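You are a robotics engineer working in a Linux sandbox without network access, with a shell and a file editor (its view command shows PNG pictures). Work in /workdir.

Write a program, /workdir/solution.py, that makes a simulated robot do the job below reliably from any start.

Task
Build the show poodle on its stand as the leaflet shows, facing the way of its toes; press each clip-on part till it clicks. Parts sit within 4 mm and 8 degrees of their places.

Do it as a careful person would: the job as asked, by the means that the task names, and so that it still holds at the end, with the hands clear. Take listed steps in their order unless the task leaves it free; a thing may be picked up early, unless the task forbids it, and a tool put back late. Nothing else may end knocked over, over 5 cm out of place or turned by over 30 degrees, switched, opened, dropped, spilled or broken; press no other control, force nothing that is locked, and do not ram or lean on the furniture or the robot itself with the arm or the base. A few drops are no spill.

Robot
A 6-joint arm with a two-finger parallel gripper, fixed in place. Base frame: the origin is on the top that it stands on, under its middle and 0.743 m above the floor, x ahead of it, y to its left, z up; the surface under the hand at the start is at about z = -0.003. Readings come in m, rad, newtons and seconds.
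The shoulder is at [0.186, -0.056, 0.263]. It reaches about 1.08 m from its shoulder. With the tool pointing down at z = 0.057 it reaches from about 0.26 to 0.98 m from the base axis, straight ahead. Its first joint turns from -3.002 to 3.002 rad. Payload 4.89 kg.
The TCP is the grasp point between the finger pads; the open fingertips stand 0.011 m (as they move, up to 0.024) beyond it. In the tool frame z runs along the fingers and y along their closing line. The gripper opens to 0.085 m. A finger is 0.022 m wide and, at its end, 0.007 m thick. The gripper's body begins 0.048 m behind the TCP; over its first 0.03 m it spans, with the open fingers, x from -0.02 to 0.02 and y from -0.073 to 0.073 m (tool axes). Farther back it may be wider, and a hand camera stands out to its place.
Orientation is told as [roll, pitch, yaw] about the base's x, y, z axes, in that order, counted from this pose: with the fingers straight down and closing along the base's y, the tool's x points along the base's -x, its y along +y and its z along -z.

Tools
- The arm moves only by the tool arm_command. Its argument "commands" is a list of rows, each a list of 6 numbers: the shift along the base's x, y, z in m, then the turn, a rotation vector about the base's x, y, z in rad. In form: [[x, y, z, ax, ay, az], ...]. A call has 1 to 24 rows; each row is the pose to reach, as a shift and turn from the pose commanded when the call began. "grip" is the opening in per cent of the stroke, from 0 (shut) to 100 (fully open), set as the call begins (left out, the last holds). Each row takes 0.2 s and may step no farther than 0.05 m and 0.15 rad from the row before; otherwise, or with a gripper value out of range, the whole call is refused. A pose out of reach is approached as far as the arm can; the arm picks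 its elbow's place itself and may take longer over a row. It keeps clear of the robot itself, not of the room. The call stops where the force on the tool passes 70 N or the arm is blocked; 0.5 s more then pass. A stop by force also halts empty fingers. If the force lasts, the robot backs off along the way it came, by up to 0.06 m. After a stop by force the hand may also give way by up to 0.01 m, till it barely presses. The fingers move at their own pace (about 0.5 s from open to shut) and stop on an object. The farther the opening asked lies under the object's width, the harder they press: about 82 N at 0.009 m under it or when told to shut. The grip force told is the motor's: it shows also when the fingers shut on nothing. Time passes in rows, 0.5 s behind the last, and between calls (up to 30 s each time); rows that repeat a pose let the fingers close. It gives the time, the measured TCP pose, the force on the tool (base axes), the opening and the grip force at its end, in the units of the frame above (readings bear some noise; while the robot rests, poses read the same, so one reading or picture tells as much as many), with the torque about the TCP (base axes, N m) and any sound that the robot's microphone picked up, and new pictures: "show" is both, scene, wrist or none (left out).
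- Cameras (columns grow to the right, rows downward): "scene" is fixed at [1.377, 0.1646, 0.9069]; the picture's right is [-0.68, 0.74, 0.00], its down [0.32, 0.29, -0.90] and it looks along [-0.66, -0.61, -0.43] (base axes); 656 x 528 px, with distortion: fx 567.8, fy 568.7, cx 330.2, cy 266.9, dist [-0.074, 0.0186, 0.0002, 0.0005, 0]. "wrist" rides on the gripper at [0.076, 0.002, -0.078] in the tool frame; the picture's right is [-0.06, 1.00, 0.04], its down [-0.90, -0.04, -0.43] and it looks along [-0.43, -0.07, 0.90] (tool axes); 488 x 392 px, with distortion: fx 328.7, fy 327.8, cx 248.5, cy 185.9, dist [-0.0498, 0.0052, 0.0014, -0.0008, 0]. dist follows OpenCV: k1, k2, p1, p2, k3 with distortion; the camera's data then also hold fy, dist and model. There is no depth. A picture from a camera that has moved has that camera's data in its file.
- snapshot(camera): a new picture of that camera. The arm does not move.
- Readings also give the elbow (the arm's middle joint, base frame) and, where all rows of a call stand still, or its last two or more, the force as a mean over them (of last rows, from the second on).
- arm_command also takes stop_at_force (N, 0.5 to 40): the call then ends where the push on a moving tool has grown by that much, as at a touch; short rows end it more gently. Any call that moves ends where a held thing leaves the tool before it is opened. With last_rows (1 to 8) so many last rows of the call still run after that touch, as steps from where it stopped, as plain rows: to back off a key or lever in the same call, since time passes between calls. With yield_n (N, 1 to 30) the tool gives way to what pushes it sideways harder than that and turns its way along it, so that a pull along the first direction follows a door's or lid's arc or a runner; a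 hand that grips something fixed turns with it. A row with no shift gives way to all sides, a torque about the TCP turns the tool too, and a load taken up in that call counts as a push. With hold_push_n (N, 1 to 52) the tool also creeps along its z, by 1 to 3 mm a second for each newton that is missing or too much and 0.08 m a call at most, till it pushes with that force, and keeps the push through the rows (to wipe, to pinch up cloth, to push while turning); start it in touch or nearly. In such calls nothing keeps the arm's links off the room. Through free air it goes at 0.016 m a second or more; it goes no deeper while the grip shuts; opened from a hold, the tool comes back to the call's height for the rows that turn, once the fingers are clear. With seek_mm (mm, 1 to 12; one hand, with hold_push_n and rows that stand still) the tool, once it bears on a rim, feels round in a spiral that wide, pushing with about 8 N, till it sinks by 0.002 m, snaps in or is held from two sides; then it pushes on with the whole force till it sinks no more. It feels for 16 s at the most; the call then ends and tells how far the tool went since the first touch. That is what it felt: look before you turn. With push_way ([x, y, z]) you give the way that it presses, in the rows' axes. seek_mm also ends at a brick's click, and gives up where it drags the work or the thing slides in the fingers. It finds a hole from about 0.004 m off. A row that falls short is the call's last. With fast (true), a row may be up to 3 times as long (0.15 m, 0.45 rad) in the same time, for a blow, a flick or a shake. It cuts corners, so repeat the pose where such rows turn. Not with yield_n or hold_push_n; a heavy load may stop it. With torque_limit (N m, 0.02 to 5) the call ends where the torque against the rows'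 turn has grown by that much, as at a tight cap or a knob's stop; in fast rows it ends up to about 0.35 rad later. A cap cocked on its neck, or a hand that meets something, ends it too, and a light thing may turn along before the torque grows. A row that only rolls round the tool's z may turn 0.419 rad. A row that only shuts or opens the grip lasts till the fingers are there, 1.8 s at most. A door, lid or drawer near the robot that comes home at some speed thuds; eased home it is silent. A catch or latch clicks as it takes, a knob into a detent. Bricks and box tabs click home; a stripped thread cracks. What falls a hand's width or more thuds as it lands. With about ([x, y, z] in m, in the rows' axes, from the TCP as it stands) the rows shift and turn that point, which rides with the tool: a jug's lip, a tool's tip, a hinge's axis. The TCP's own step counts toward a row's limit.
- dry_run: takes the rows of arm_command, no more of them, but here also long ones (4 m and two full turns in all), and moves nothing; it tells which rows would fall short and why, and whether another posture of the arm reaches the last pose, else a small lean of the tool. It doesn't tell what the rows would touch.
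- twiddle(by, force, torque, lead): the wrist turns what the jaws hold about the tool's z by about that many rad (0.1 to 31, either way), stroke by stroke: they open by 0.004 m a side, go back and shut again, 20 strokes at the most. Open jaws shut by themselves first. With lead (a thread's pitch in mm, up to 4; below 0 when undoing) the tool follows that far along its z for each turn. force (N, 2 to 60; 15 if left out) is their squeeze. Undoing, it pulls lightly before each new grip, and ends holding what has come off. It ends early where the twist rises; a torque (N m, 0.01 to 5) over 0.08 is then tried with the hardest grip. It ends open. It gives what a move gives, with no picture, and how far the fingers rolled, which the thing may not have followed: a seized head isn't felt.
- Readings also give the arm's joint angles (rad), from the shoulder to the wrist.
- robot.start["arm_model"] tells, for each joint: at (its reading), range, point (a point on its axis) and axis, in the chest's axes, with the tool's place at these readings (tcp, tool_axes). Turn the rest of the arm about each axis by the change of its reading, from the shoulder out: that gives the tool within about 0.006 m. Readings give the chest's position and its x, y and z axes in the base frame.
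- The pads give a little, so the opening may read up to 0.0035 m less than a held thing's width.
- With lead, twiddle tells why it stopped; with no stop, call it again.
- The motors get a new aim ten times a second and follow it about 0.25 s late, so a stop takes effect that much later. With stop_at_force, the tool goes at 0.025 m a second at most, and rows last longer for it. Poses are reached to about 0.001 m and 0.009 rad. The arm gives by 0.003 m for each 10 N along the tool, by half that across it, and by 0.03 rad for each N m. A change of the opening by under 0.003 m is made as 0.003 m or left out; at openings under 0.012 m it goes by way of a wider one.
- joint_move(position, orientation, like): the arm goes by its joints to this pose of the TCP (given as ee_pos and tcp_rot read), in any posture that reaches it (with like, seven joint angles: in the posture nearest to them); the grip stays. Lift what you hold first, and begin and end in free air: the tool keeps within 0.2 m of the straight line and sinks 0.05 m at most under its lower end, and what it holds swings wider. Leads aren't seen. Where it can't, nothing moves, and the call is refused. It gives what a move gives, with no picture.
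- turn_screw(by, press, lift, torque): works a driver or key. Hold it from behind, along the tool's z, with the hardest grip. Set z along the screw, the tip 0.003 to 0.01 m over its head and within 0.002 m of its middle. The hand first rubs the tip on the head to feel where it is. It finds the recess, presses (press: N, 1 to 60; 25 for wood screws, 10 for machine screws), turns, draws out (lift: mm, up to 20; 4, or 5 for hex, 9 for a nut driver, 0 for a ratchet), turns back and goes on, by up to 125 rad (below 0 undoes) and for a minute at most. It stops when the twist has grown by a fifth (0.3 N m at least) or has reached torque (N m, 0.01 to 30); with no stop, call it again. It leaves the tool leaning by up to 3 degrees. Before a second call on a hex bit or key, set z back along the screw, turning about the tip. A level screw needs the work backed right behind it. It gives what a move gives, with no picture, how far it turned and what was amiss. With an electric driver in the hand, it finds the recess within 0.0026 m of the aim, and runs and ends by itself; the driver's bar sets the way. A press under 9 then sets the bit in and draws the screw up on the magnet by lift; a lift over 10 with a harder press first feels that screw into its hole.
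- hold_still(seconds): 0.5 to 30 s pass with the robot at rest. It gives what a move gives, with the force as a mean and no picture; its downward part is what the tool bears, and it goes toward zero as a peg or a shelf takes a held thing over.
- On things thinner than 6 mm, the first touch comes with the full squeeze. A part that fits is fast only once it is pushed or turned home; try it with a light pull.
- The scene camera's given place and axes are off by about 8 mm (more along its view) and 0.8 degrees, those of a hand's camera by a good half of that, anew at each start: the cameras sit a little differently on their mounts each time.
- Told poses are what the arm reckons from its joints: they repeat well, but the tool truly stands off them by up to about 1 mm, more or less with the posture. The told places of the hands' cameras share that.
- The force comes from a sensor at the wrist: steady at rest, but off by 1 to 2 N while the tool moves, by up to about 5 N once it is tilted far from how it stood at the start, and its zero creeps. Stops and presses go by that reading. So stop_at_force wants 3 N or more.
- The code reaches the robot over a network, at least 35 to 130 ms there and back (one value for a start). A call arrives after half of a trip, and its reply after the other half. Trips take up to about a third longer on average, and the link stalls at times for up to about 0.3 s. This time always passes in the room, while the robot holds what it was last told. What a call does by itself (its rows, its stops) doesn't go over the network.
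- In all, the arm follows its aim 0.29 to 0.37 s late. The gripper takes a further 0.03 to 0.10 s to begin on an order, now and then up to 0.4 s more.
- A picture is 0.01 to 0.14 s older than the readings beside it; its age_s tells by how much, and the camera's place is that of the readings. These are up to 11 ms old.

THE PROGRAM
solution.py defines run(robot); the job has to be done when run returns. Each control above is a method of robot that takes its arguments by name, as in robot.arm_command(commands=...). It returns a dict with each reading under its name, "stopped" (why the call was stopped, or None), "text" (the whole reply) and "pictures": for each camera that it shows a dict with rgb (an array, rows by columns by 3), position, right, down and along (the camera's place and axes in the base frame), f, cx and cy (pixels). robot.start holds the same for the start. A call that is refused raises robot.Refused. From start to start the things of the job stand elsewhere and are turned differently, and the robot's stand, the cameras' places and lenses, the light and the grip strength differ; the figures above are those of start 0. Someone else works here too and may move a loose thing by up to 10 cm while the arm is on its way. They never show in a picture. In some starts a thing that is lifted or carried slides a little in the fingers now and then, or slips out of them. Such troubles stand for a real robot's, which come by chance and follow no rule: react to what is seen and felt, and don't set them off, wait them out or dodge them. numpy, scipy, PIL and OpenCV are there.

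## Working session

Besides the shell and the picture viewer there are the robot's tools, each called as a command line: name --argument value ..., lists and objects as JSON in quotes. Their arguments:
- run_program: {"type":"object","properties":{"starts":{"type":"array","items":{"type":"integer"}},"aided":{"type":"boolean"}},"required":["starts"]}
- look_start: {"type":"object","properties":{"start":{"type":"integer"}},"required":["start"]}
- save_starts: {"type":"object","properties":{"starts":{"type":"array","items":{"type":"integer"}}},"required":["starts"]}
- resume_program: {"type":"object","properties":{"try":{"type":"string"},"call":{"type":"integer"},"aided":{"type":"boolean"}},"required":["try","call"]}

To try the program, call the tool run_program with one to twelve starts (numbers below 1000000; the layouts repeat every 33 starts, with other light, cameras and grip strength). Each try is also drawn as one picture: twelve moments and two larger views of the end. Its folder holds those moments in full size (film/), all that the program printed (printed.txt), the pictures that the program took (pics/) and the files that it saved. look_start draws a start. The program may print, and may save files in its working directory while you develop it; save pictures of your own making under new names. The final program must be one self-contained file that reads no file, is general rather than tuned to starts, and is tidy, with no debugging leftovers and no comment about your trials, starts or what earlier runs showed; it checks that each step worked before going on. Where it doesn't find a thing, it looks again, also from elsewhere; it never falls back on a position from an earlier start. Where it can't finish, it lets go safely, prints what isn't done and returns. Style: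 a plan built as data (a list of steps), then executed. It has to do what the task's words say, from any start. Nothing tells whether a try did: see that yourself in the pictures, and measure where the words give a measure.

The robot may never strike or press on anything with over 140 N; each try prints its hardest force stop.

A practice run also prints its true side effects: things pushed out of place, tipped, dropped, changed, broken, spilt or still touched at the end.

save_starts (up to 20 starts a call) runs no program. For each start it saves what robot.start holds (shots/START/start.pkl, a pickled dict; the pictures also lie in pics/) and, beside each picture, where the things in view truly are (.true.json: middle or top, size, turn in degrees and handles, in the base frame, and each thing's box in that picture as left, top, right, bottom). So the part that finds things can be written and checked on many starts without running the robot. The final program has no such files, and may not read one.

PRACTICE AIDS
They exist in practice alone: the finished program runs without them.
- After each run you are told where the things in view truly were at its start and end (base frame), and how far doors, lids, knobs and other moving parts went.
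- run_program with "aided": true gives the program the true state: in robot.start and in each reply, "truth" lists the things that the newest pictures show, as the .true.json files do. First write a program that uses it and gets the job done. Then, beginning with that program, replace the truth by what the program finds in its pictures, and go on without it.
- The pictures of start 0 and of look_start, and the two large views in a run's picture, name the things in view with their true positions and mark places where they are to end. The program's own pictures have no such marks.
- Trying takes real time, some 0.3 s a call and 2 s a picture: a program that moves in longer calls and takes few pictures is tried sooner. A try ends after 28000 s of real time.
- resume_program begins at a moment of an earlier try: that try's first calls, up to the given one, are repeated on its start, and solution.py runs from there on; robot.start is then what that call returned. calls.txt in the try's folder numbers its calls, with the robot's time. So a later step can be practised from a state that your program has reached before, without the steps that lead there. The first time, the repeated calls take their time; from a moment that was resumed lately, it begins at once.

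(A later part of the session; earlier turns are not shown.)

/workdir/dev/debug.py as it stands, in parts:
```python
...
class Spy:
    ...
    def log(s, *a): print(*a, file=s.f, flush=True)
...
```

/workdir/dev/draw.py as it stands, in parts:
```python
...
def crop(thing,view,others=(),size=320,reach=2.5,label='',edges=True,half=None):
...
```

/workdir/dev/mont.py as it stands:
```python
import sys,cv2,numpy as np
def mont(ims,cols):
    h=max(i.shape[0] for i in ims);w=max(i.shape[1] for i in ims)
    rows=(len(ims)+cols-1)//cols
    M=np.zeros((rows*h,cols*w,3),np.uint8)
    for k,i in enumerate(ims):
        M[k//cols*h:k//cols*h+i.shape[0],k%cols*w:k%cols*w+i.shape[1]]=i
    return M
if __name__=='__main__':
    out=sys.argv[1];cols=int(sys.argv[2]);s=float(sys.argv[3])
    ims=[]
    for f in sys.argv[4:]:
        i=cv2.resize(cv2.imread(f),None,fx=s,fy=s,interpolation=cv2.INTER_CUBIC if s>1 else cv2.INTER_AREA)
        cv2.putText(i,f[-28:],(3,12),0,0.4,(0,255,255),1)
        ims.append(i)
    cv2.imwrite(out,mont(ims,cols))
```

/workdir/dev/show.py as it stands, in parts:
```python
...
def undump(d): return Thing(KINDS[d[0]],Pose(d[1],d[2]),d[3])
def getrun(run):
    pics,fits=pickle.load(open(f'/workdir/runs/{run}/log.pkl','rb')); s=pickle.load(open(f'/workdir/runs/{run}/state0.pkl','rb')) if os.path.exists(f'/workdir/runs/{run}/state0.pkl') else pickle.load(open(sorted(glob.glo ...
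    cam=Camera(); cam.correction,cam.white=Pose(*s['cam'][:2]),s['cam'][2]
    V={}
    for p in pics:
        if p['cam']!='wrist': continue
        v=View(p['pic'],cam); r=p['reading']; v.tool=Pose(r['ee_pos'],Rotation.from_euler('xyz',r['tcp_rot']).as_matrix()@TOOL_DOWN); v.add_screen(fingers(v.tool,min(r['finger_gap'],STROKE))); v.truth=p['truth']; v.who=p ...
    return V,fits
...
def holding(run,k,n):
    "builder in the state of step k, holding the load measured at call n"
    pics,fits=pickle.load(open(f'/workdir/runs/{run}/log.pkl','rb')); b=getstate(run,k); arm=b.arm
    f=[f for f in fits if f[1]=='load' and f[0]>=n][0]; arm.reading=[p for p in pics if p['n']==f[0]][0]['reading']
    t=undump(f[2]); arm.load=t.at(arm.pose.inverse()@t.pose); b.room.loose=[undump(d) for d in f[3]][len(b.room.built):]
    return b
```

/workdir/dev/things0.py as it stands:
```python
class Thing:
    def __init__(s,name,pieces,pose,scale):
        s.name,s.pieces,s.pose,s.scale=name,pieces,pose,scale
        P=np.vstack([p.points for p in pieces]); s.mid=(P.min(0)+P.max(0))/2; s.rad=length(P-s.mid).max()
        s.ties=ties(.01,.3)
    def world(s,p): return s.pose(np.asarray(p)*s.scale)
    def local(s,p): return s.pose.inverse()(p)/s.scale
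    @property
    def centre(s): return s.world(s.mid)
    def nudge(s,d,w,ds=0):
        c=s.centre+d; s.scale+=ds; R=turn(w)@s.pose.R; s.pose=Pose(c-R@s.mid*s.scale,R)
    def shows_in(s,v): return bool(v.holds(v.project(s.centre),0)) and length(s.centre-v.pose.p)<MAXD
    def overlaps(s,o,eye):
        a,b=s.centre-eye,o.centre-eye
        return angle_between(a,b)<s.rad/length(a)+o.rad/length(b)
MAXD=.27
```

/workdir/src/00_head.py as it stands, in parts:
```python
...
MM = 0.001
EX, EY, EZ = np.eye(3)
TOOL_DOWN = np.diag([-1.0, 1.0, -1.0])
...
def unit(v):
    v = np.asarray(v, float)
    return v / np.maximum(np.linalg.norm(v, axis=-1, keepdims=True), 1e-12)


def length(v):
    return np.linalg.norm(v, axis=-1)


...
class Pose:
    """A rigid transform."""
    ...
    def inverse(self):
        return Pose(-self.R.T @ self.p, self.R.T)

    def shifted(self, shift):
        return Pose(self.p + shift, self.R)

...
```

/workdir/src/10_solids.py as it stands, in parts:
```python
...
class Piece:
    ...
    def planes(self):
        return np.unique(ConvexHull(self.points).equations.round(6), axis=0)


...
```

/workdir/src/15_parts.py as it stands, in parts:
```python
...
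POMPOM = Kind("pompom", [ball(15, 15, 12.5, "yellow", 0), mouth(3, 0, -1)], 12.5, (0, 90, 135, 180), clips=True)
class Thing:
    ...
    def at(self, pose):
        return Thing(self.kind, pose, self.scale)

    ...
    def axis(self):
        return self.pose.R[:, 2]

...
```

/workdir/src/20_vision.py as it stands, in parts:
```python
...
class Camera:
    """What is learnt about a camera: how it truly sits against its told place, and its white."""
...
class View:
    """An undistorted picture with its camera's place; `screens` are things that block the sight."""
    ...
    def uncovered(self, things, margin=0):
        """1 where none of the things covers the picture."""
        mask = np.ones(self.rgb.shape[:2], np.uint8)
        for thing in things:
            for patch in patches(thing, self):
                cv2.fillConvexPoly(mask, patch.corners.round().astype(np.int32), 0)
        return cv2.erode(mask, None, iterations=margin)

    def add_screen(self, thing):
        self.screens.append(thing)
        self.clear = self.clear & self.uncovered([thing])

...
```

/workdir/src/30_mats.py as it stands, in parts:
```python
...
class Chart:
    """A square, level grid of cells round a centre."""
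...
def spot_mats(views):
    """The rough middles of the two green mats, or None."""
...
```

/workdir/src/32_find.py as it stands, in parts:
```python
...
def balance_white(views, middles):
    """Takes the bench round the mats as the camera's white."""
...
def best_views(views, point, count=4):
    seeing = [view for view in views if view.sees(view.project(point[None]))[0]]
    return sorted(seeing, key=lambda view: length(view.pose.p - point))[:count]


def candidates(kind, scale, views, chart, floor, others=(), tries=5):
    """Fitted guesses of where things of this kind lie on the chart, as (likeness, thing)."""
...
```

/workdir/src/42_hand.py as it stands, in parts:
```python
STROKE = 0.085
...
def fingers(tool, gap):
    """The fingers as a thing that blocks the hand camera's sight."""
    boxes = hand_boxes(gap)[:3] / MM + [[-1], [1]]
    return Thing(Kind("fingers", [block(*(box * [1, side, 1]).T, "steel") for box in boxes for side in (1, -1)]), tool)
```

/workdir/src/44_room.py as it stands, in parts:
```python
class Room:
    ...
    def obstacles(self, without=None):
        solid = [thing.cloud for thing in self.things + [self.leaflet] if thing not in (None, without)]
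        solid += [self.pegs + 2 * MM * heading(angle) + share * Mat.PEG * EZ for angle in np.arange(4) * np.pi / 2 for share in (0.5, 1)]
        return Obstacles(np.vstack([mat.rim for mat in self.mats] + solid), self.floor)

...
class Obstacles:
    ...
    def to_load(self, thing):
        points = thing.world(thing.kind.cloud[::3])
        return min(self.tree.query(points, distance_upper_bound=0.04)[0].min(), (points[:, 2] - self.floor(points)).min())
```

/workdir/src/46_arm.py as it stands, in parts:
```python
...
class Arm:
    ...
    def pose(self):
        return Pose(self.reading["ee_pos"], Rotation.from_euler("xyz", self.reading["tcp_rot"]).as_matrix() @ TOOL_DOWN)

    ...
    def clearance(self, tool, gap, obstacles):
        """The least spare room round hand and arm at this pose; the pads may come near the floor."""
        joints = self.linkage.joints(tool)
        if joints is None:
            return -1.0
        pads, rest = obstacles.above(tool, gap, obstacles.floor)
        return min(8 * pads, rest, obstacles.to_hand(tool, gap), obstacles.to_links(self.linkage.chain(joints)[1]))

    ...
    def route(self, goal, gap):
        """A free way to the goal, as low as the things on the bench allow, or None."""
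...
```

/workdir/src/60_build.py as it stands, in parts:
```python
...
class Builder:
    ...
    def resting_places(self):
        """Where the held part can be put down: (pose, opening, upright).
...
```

```bash
cd /workdir && cat dev/t_find.py dev/load.py dev/draw.py; head -c 1500 runs/007_start2/printed.txt
```

```text
exec(open('dev/load.py').read())
ims=[]
for d in sys.argv[1:]:
    L=pickle.load(open(d+'/log.pkl','rb'));cam=Camera();truth=L[0][3];t0=time.time()
    def mk(l):
        tool=Pose(l[2]['ee_pos'],Rotation.from_euler('xyz',l[2]['tcp_rot']).as_matrix()@TOOL_DOWN)
        return View(l[1],cam,[fingers(tool,l[2]['finger_gap'])])
    V=[mk(l) for l in L if l[0] in('leaf','mat')];S=[mk(l) for l in L if l[0]=='stand']
    m=spot_mats(V);balance_white(V+S,m)
    ch=Chart((m[0]+m[1])/2,.25,.002)
    c=candidates(STAND,1,V,ch,-.005);st=c[0][1]
    print(d,'white',cam.white,[round(x[0],2) for x in c])
    st.pose=Pose(st.pose.p,turn(EZ*bearing(st.pose.R[:,0])))
    adjust([st],S,LEVEL,(),(16,12,8,5,3),True)
    o=st.at(st.pose@Pose(R=turn(EZ*np.pi)));ag=[agreement(x,S) for x in(st,o)];st=(st,o)[np.argmax(ag)]
    adjust([st],S+best_views(V,st.centre),LEVEL,(),(4,2.5,2),True)
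    print(' toes',np.array(ag),'scale %.4f true %.4f'%(st.scale,truth[0]['size'][0]/.21),(st.pose.p-np.r_[truth[0]['centre'][:2],truth[0]['foot_top_z'][0]])*1e3,np.degrees(bearing(st.pose.R[:,0]))-truth[0]['yaw'],cam.correction.p*1e3,np.degrees(rotvec_of(cam.correction.R)))
    b=st.pose.p[2];M=[Mat(V,x,b) for x in m];fr,lo,hi=find_leaflet(V,b)
    print(' mats',[x.half*2e3 for x in M],'leaf',lo*1e3,hi*1e3,(hi-lo)*1e3,fr.R[:,2],time.time()-t0)
    C=[]
    for x in M:
        ch=Chart(x.pose.p,.33,.002);fl=b+.008*np.any([y.beyond(ch.points(b))<.005 for y in M],0)
        for k in(CUFF,HIND_LEG,FORELEG,BODY,NECK,MANE,COLLAR,HEAD,EAR,TOPKNOT,TAIL,POMPOM): C+=candidates(k,st.scale,V,ch,fl,[st])
    need={CUFF:4,HIND_LEG:2,FORELEG:2,EAR:2};T=[st];out=[]
    for sc,t in sorted(C,key=lambda p:-p[0]):
        if sc>.4 and not any(clash(t,o) for o in T):
            if sum(o.kind is t.kind for o in T)>=need.get(t.kind,1): out.append(f'EXTRA {t.kind.name} {sc:.2f}');continue
            T.append(t);tr=min(truth,key=lambda u:length(t.centre-u['centre']));e=length(t.centre-tr['centre'])*1e3
            alt=max([(s2,t2.kind.name) for s2,t2 in C if clash(t,t2) and (t2.kind is not t.kind or (t2.axis@t.axis<.7 and not t.kind.reversible))],default=(0,''))
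            out.append(f'{t.kind.name} {sc:.2f}({alt[1][:4]} {alt[0]:.2f}) tilt {np.degrees(angle_between(t.axis,EZ)):.0f}'+(f'/{tr["tilt"]} e{e:.1f}'+('' if t.kind.name in tr['name'] else ' WRONG') if e<20 else ''))
            if t.kind is POMPOM: ims+=[crop(t,v,T,200) for v in best_views(V+S,t.centre,3)]
    print(' ',len(T)-1,'; '.join(out),time.time()-t0)
cv2.imwrite('/tmp/a.png',mont(ims,9))
import sys,pickle,json,glob,time,os;sys.path.insert(0,'/workdir/dev')
for f in sorted(glob.glob('/workdir/src/*.py')): exec(compile(open(f).read(),f,'exec'))
exec(open('/workdir/dev/draw.py').read())
np.set_printoptions(precision=2,suppress=True,linewidth=170)
from mont import mont
def crop(thing,view,others=(),size=320,reach=2.5,label='',edges=True,half=None):
    P=view.project(thing.world(np.vstack([p.points for p in thing.pieces])))
    c=(P.min(0)+P.max(0))/2;h=half or min((P.max(0)-P.min(0)).max()/2+10,260);k=size/2/h
    M=np.array([[k,0,size/2-k*c[0]],[0,k,size/2-k*c[1]]])
    im=cv2.warpAffine((255*(view.rgb.clip(0,255)/255)**.8)[...,::-1].astype(np.uint8),M,(size,size),flags=cv2.INTER_CUBIC)
    f=lambda p:tuple(int(round(x*16)) for x in (p-c)*k+size/2)
    for pa in patches(thing,view):
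        if pa.piece.colour=='steel': cv2.polylines(im,[np.array([f(q) for q in pa.corners])],True,(255,255,0),1,16,4)
    e=find_edges(thing,view,reach,others)
    for p,w,o in zip(view.project(thing.world(e.points)),e.weights,e.offsets):
        cv2.circle(im,f(p),12,(255,60,0) if w>.4 and abs(o)<1 else (0,0,255),-1,16,4)
    cv2.putText(im,label,(3,12),0,.4,(0,255,255))
    return im
[-0.38088824 -0.19565844  2.03918801  1.84352957  1.57079633 -0.38288824] [-0.38, -0.195, 0.0, 2.039, 1.845, 1.571, -0.382]
-0.17 0.17 0.0
0 0 0.0
0.1 0.17 0.0
0.1 -0.17 0.0
-0.17 0.22 0.0
0.1 0.17 0.49999999999999994
0 0 0.35
-0.1 -0.2 0.19999999999999998
```

```bash
cd /workdir && cat > /tmp/a.py <<'EOF'
exec(open('dev/load.py').read())
ims=[]
for d in sorted(glob.glob('runs/007_*')):
    L=pickle.load(open(d+'/log.pkl','rb'));cam=Camera();truth=L[0][3]
    def mk(l):
        tool=Pose(l[2]['ee_pos'],Rotation.from_euler('xyz',l[2]['tcp_rot']).as_matrix()@TOOL_DOWN)
        v=View(l[1],cam); v.add_screen(fingers(tool,min(l[2]['finger_gap'],STROKE))); return v
    V=[mk(l) for l in L if l[0] in('leaf','mat')]
    m=spot_mats(V);balance_white(V,m)
    b=truth[0]['foot_top_z'][0]; sc=truth[0]['size'][0]/.21
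    C=[]
    for x in m:
        ch=Chart(x,.3,.002)
        C+=[c for c in candidates(POMPOM,sc,V,ch,b+.008,[],8) if min(length(c[1].centre-u['centre']) for u in truth)>.02]
    s,t=max(C,key=lambda c:c[0]); print(d,s,t.centre)
    ims+=[crop(t,v,[],160,label=d[9:]) for v in (best_views(V,t.centre,7)*2)[:7]]
cv2.imwrite('/tmp/a.png',mont(ims,7))
EOF
python3 /tmp/a.py
```

```text
runs/007_start2 0.9882251699825364 [ 0.41 -0.05  0.01]
runs/007_start25 0.44035442330279306 [ 0.32 -0.3   0.02]
runs/007_start28 0.5467286488660477 [ 0.39 -0.16  0.02]
runs/007_start4 0.5933270105240305 [ 0.62 -0.62  0.01]
runs/007_start7 0.7055543113668986 [ 0.61 -0.85  0.02]
runs/007_start9 0.3245490388559322 [ 0.41 -0.01  0.02]
```

View /tmp/a.png

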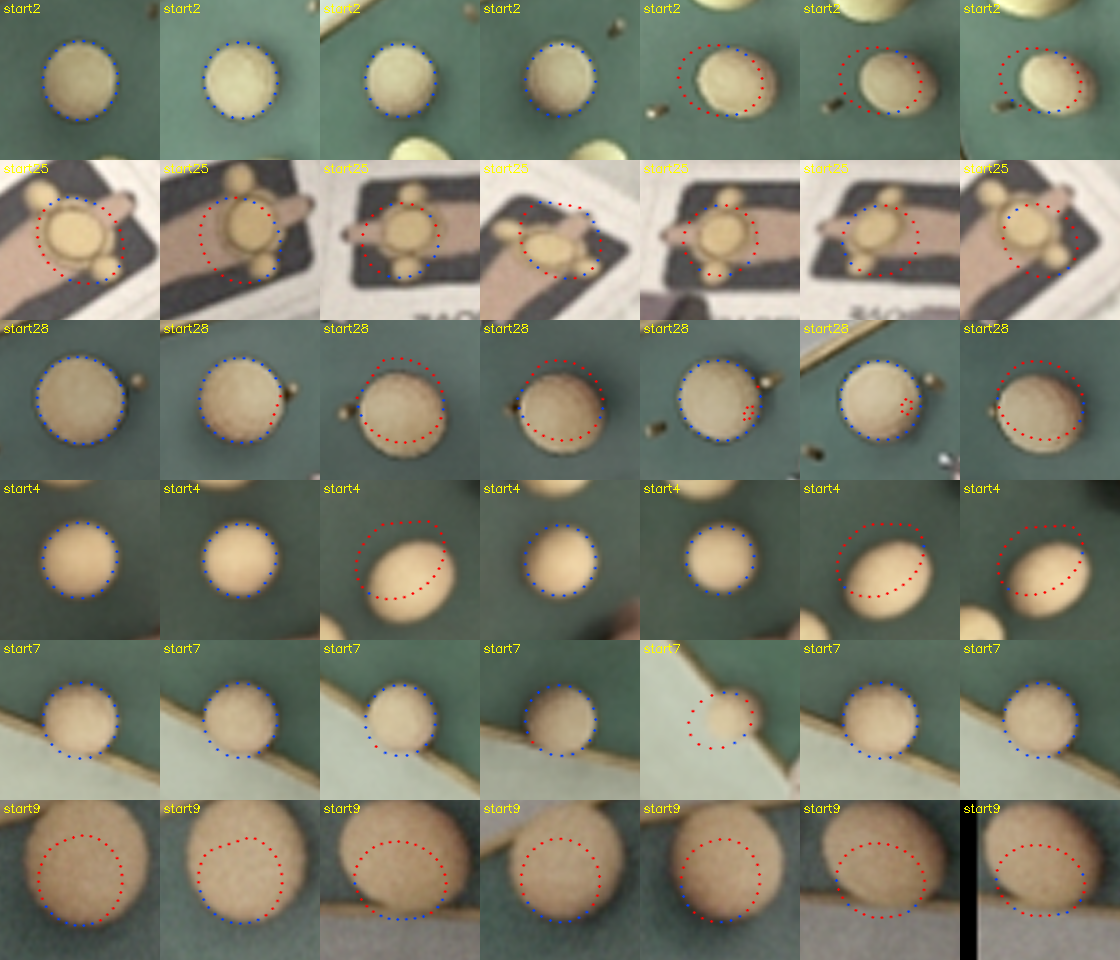

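```bash
cd /workdir && cat > /tmp/a.py <<'EOF'
__name__='x'; exec(open('/workdir/dev/show.py').read())
seen={}
for run in ('010_start0','011_start0','012_start0','014_start0','009_start1'):
    V,fits=getrun(run)
    for n,v in V.items():
        for t in v.truth or []:
            if any(k in t['name'] for k in ('pompon','tail')): seen[run,t['name']]=t
for k,t in seen.items(): print(k,t)
def depth_map(thing,view):
    inside = cv2.erode(1 - view.uncovered([thing]), None, iterations=2) & view.clear
    size = 2*int(5*MM*view.focal[0]/length(view.pose.p-thing.centre))+1
    light=view.planes[...,0]
    closed=cv2.morphologyEx(light,cv2.MORPH_CLOSE,cv2.getStructuringElement(cv2.MORPH_ELLIPSE,(size,size)))
    return (closed-light)/(closed+10)*inside
for run in ('012_start0','014_start0'):
    V,fits=getrun(run)
    for f in fits:
        if f[1]=='measure' and f[2][0] in('ear','topknot'):
            t=undump(f[2]); ns=[n for n in V if f[0]-8<=n<=f[0] and V[n].who[-2]=='look']
            print(run,f[2][0],[(n,round(float(depth_map(t,V[n]).max()),2),round(float(-t.axis@unit(V[n].pose.p-t.pose.p)),2)) for n in ns])
EOF
python3 /tmp/a.py; cat dev/fitshape.py | head -60
```

```text
('014_start0', 'poodle tail') {'name': 'poodle tail', 'centre': [0.367, -0.186, 0.011], 'size': [0.013, 0.012, 0.043], 'yaw': 43.0, 'tilt': 91, 'foot_top_z': [0.002, 0.019]}
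('014_start0', 'tail pompon') {'name': 'tail pompon', 'centre': [0.266, -0.252, 0.017], 'size': [0.027, 0.027, 0.023], 'yaw': -137.0, 'tilt': 0, 'foot_top_z': [0.005, 0.028]}
012_start0 ear [(967, 0.22, 0.12)]
012_start0 ear [(991, 0.11, -0.53), (994, 0.1, -0.24)]
012_start0 ear [(1018, 0.24, -0.86), (1021, 0.41, -0.72)]
012_start0 ear [(1042, 0.08, -0.85), (1045, 0.08, -0.71)]
012_start0 ear [(1077, 0.09, 0.12), (1081, 0.3, -0.67)]
012_start0 ear [(1102, 0.09, -0.5), (1106, 0.6, 0.7)]
012_start0 ear [(1124, 0.49, 0.41), (1128, 0.09, -0.67)]
012_start0 ear [(1146, 0.08, -0.69), (1150, 0.4, 0.56)]
012_start0 ear [(1168, 0.34, 0.17), (1172, 0.33, -0.64)]
012_start0 ear [(1193, 0.07, -0.69), (1197, 0.42, 0.57)]
012_start0 ear [(1218, 0.27, 0.16), (1222, 0.27, -0.65)]
012_start0 ear [(1243, 0.09, -0.7), (1247, 0.44, 0.56)]
012_start0 ear [(1268, 0.25, 0.17), (1272, 0.27, -0.64)]
012_start0 ear [(1290, 0.09, -0.69), (1294, 0.46, 0.57)]
012_start0 ear [(1315, 0.28, 0.16), (1319, 0.33, -0.65)]
012_start0 ear [(1340, 0.09, -0.69), (1344, 0.47, 0.57)]
014_start0 ear [(1078, 0.31, 0.36), (1082, 0.3, -0.5)]
014_start0 ear [(1101, 0.08, -0.5), (1105, 0.55, 0.57)]
014_start0 ear [(1129, 0.09, -0.95), (1133, 0.16, -0.71)]
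014_start0 topknot [(1168, 0.18, -0.53), (1172, 0.13, -0.69), (1175, 0.37, -0.7)]
014_start0 topknot [(1200, 0.82, -0.85), (1203, 0.71, -0.69), (1206, 0.75, -0.51)]
014_start0 topknot [(1289, 0.88, -0.93), (1293, 0.83, -0.72), (1296, 0.84, -0.72)]
import sys,pickle,json;sys.path.insert(0,'dev')
for f in ['src/00_head.py','src/10_solids.py','src/20_vision.py','dev/things0.py','dev/draw.py']: exec(open(f).read())
from scipy.optimize import least_squares
np.set_printoptions(precision=2,suppress=True,linewidth=170)
def stand(q):
    hx,hy,rc,th,r0,z1,r1,z2,r2,pt,r3,tr,tx,ty,tx2,tz=q
    P=[joined([lathe([(0,rc),(th,rc)],'plate',(a*(hx-rc),b*(hy-rc),0)) for a in(-1,1) for b in(-1,1)])]
    for x,y in [(55,18),(55,-18),(-55,18),(-55,-18)]:
        P+=[lathe([(th,r0),(z1,r1),(z2,r2),(pt,r3)],'pink',(x,y,0)),pin(3,pt,80.5,at=(x,y,0))]
        P+=[ball(tr,tr,tz,'pink',at=(x+dx,y+dy,0),rings=7) for dx,dy in [(tx,0),(tx2,ty),(tx2,-ty)]]
    return P
def loft(st):
    a=np.arange(32)*np.pi/16
    return Piece(np.vstack([np.c_[np.full(32,x),w*np.cos(a),z+h*np.sin(a)] for x,w,h,z in st]),'pink')
def body(q):
    xs=[q[0],-80,-72,-58,-40,-20,0,20,40,58,72,80,q[1]];st=list(zip(xs,q[2:15],q[15:28],q[28:41]));lr,nx,nr,nz,tx,tr,tz=q[41:]
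    P=[loft(st[i:i+2]) for i in range(12)]
    P+=[lathe([(0,lr),(30,lr)],'pink',(x,s*18,0)) for x in(55,-55) for s in(-1,1)]
    P+=[lathe([(45,nr),(nz,nr)],'pink',(nx,0,0)),pin(4,nz,115,at=(58,0,0)),lathe([(45,tr),(tz,tr)],'pink',(tx,0,0)),pin(2.6,tz,tz+13,at=(-68,0,0))]
    return P
def head(q):
    r0,z1,r1,z2,r2,z3,r3,top,r4,mz,m0,m1,ml,by,bw,bt=q
    return [lathe([(0,r0),(z1,r1),(z2,r2),(z3,r3),(top,r4)],'pink'),lathe([(10,m0),(ml,m1)],'pink',(0,0,mz),EX),block((-bw,bw),(-by,by),(0,bt),'pink'),pin(2.6,top,51.4),pin(2.6,bt,20,at=(0,36,0)),pin(2.6,bt,20,at=(0,-36,0)),ball(4,4,mz+3,'steel',at=(ml+1,0,0))]
S={
'ankle cuff':(lambda q:[ball(q[0],q[1],14,'yellow',0,28),mouth(q[2],28,1),mouth(q[2],0,-1)],[16,16,3.5]),
'poodle neck':(lambda q:[lathe([(0,q[0]),(42,q[1])],'pink'),mouth(q[2],42,1),mouth(q[2],0,-1)],[11,11,4.5]),
'mane ring':(lambda q:[ball(q[0],q[1],11,'yellow',0,22),mouth(q[2],22,1),mouth(q[2],0,-1)],[28,13,11.5]),
'model collar':(lambda q:[lathe([(0,q[0]),(q[1],q[0])],'red'),mouth(q[2],q[1],1),mouth(q[2],0,-1)],[16.5,11,11.5]),
'topknot':(lambda q:[ball(q[0],q[1],28-q[1],'yellow',0)],[21,16]),
'poodle ear':(lambda q:[ball(q[0],q[1],q[2]-q[1],'yellow',0),mouth(3,0,-1)],[11.7,21,38]),
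'foreleg':(lambda q:[lathe([(0,q[0]),(q[1],q[2])],'pink'),lathe([(q[1],q[2]),(q[3],q[4]),(q[5],q[6])],'pink'),pin(q[7],q[5],q[8],'pink'),mouth(q[9],0,-1)],[8.5,25,8.5,58,11,64,9,3,74,3.5]),
'hind leg':(lambda q:[lathe([(0,q[0]),(q[1],q[2])],'pink'),lathe([(q[1],q[2]),(q[10],q[11]),(q[3],q[4]),(q[5],q[6])],'pink'),pin(q[7],q[5],q[8],'pink'),mouth(q[9],0,-1)],[8.5,27,8.5,57,16.5,64,11,3,74,3.5,44,15]),
'poodle tail':(lambda q:[lathe([(0,q[0]),(q[4],q[5]),(q[1],q[2])],'pink'),pin(2.6,q[1],q[1]+10),mouth(q[3],0,-1)],[7,36,5,3,15,6.6]),
'poodle head':(head,[15,9,21,20,23,32,20,40,12,15,13,8.5,52,41,5,4]),
'poodle body':(body,[-84,84, 8,16,23,27.5,25,22,24,26.5,28,28,23,16,8, 7,13,19,22,20,18,19,22,23,23,19,13,7, 35,35,35,35,36,37,36,34,34,34,34,34,34, 11,58,16,58,-68,8,57]),
'poodle stand':(stand,[105,55,15,12,13,20,13.5,27,11,30,9,5.4,15.6,7,13,17]),
}
MAXD=.3
if __name__=='__main__':
    L=pickle.load(open('runs/005_start0/log.pkl','rb'))
    cam=Camera();cam.white=np.array([1.02,1.02,.96])
    V=[View(r['pictures']['wrist'],cam) for n,r in L[:36]]
    V+=[View(l[1],cam) for l in pickle.load(open('runs/006_start0/log.pkl','rb')) if l[0] in('stand','poodle head','poodle body')]
    tr={}
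    for n,r in L:
        for t in r['truth']: tr[(t['name'],tuple(t['centre']))]=t
    for n,r in pickle.load(open('runs/004_start0/log.pkl','rb')):
        for t in r['truth']: tr[(t['name'],tuple(t['centre']))]=t
    tr=list(tr.values())
    for t in tr[16:]: print(t)
    if not any(t['name']=='topknot' for t in tr): tr.append(dict(name='topknot',centre=[0.445, -0.265, 0.018],tilt=0,yaw=0))
    if not any(t['name']=='poodle tail' for t in tr): tr.append(dict(name='poodle tail',centre=[0.366, -0.186, 0.011],tilt=90,yaw=0))
    st=pickle.load(open('shots/0/start.pkl','rb'));mount=Pose(st['ee_pos'],TOOL_DOWN).inverse()@View(st['pictures']['wrist'],cam).told
    for v in V: v.screens=[Thing('f',[Piece([(x,s*y,z) for x in(-15,15) for y,z in[(38,16),(56,16),(38,-60),(85,-60),(85,-30)]],'steel') for s in(-1,1)],v.told@mount.inverse(),1)]
    ends={(0.192,-0.648):(6,(1185-960,35),(1063-960,288)),(0.159,-0.793):(9,(272,135),(38,190)),(0.322,-0.319):(18,(85,170),(230,185)),(0.366,-0.186):(30,(112,110),(212,252))}
    T=[]
    for t in tr:
        if t['name'] not in S: continue
        b,q=S[t['name']];R=turn(EZ*np.radians(t['yaw']))
        if t['tilt']>30:
```

```bash
cd /workdir && sed -n 325,356p runs/014_start0/trace.txt | cut -c1-170; cat > /tmp/a.py <<'EOF'
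__name__='x'; exec(open('/workdir/dev/show.py').read())
b=holding('014_start0','end',1346); arm=b.arm
arm.reading=pickle.load(open('runs/014_start0/stateend.pkl','rb'))['reading']
t=time.time()
ps=list(itertools.islice(b.resting_places(),3)); print(len(ps),time.time()-t)
ob=b.room.obstacles()
for dz in (0,.01,.02,.03,.05):
    p=arm.pose.shifted(dz*EZ); print(dz,arm.clearance(p,arm.gap,ob),ob.to_load(arm.load.at(p@arm.load.pose)))
for pose,o,u in ps:
    print(arm.route(pose.shifted(0.025 * EZ) @ arm.load.pose.inverse(),0) is not None)
EOF
python3 /tmp/a.py
```

```text
  #1341 t2178 2 [ 0.   0.  -2.8]  -> [ 289.4 -550.3  280.1] F [-1.4, -0.8, 6.4] gap 34.8/38 
  #1342 t2179 6 [  0.    0.  -13.4] {'stop_at_force': 12} -> [ 289.  -550.4  280.1] F [-0.8, -0.9, 0.8] gap 34.8/38 {'stopped': 'row 4:force'}
  #1343 t2181 4 [ 0.  0. 11.]  -> [ 289.4 -549.8  291. ] F [-0.4, -0.6, -0.8] gap 34.8/37 
  #1344 pic align
 load d [ 0.3  0.  -0.1] base d [ 0.2  0.1 -0.1] rot [-0.3 -0.1 -0.1] slant 10.1 agree 0.60 err [2.3 0.5 5.1] truetilt 170
 model d [ 0.2  0.  -0. ] yaw 0.18 agree 0.68 True err [-0.  -1.   1.8] truetilt 0
 home [ 290.3 -549.3  264.7]
  #1345 t2182 2 [ 0.9  0.5 -9.9]  -> [ 290.3 -549.1  280.8] F [-0.7, -1.0, -0.4] gap 34.8/38 
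  #1346 pic align
 load d [ 0.1 -0.2 -0.5] base d [ 0.2 -0.1 -0.5] rot [-0.2  0.3 -0.1] slant 10.4 agree 0.66 err [2.4 0.5 5.4] truetilt 171
 model d [-0.2  0.2 -0. ] yaw -0.06 agree 0.66 True err [-0.2 -0.7  1.8] truetilt 0
 home [ 290.  -549.3  264.2]
  #1347 t2184 2 [-0.3 -0.2 -2.2]  -> [ 290.1 -550.1  280.3] F [-0.4, -0.3, 2.3] gap 34.8/38 
  #1348 t2185 2 [-0.1  0.8 -1.7]  -> [ 290.5 -549.   280.2] F [-0.9, -1.8, 6.5] gap 34.8/38 
  #1349 t2186 2 [-0.5 -0.3 -1.6]  -> [ 289.8 -549.5  280.3] F [0.0, -1.0, 10.6] gap 34.8/37 
 thread
  #1350 t2188 9 [  0.2   0.2 -10.7] {'stop_at_force': 6} -> [ 289.7 -549.6  280.4] F [-0.4, -1.0, 1.2] gap 34.8/37 {'stopped': 'row 4:force'}
  #1351 t2205 4 [0. 0. 0.] {'hold_push_n': 8, 'seek_mm': 4, 'push_way': [0, 0, -1]} -> [ 289.5 -550.8  280.2] F [-1.0, -0.2, 8.1] gap 34.8/38 {'the tool went since the fi
  #1352 t2206 2 [-0.1  0.1 -1. ]  -> [ 289.2 -550.9  280.1] F [-1.5, -0.5, 10.3] gap 34.8/38 
  #1353 t2208 6 [  0.    0.  -13.9] {'stop_at_force': 12} -> [ 289.2 -550.   279.9] F [-0.8, -0.2, 1.2] gap 34.8/37 {'stopped': 'row 4:force'}
  #1354 t2209 2 [-0.1  0.1 -3.6]  -> [ 288.8 -550.1  279.8] F [-0.6, -0.8, 8.4] gap 34.8/38 
  #1355 t2210 6 [  0.    0.  -13.6] {'stop_at_force': 12} -> [ 289.5 -551.2  280.1] F [-0.7, -1.3, 0.5] gap 34.8/38 {'stopped': 'row 4:force'}
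  #1356 t2211 2 [-0.1 -0.  -3.8]  -> [ 289.3 -550.7  280. ] F [-1.1, -0.8, 8.9] gap 34.8/38 
  #1357 t2213 6 [  0.    0.  -13.8] {'stop_at_force': 12} -> [ 288.9 -550.6  280.1] F [-1.2, -0.4, 0.8] gap 34.8/37 {'stopped': 'row 4:force'}
  #1358 t2214 2 [-0.2  0.1 -3.7]  -> [ 289.  -550.1  280.1] F [-1.3, -1.2, 8.1] gap 34.8/38 
  #1359 t2215 2 [-0.2 -0.  -1. ]  -> [ 288.9 -550.5  280. ] F [-1.5, -0.7, 10.8] gap 34.8/39 
  #1360 t2216 6 [  0.    0.  -13.8] {'stop_at_force': 12} -> [ 288.4 -550.3  280.1] F [-0.5, -1.4, 1.1] gap 34.8/38 {'stopped': 'row 4:force'}
  #1361 t2218 4 [ 0.   0.  10.5]  -> [ 288.9 -549.8  289.9] F [-0.4, -1.3, -1.1] gap 34.8/38 
 TROUBLE it would not go onto its pin
 set_down
 TROUBLE there is no place to put it down
 set_down
0 2.1617796421051025
0 0.014414392261698189 0.014495967786273543
0.01 0.02241204579218433 0.024415546983332564
0.02 0.032245918655866145 0.034381750783372855
0.03 0.0420797915195479 0.2853315859121837
0.05 0.19190606344620093 0.30533158591218373
```

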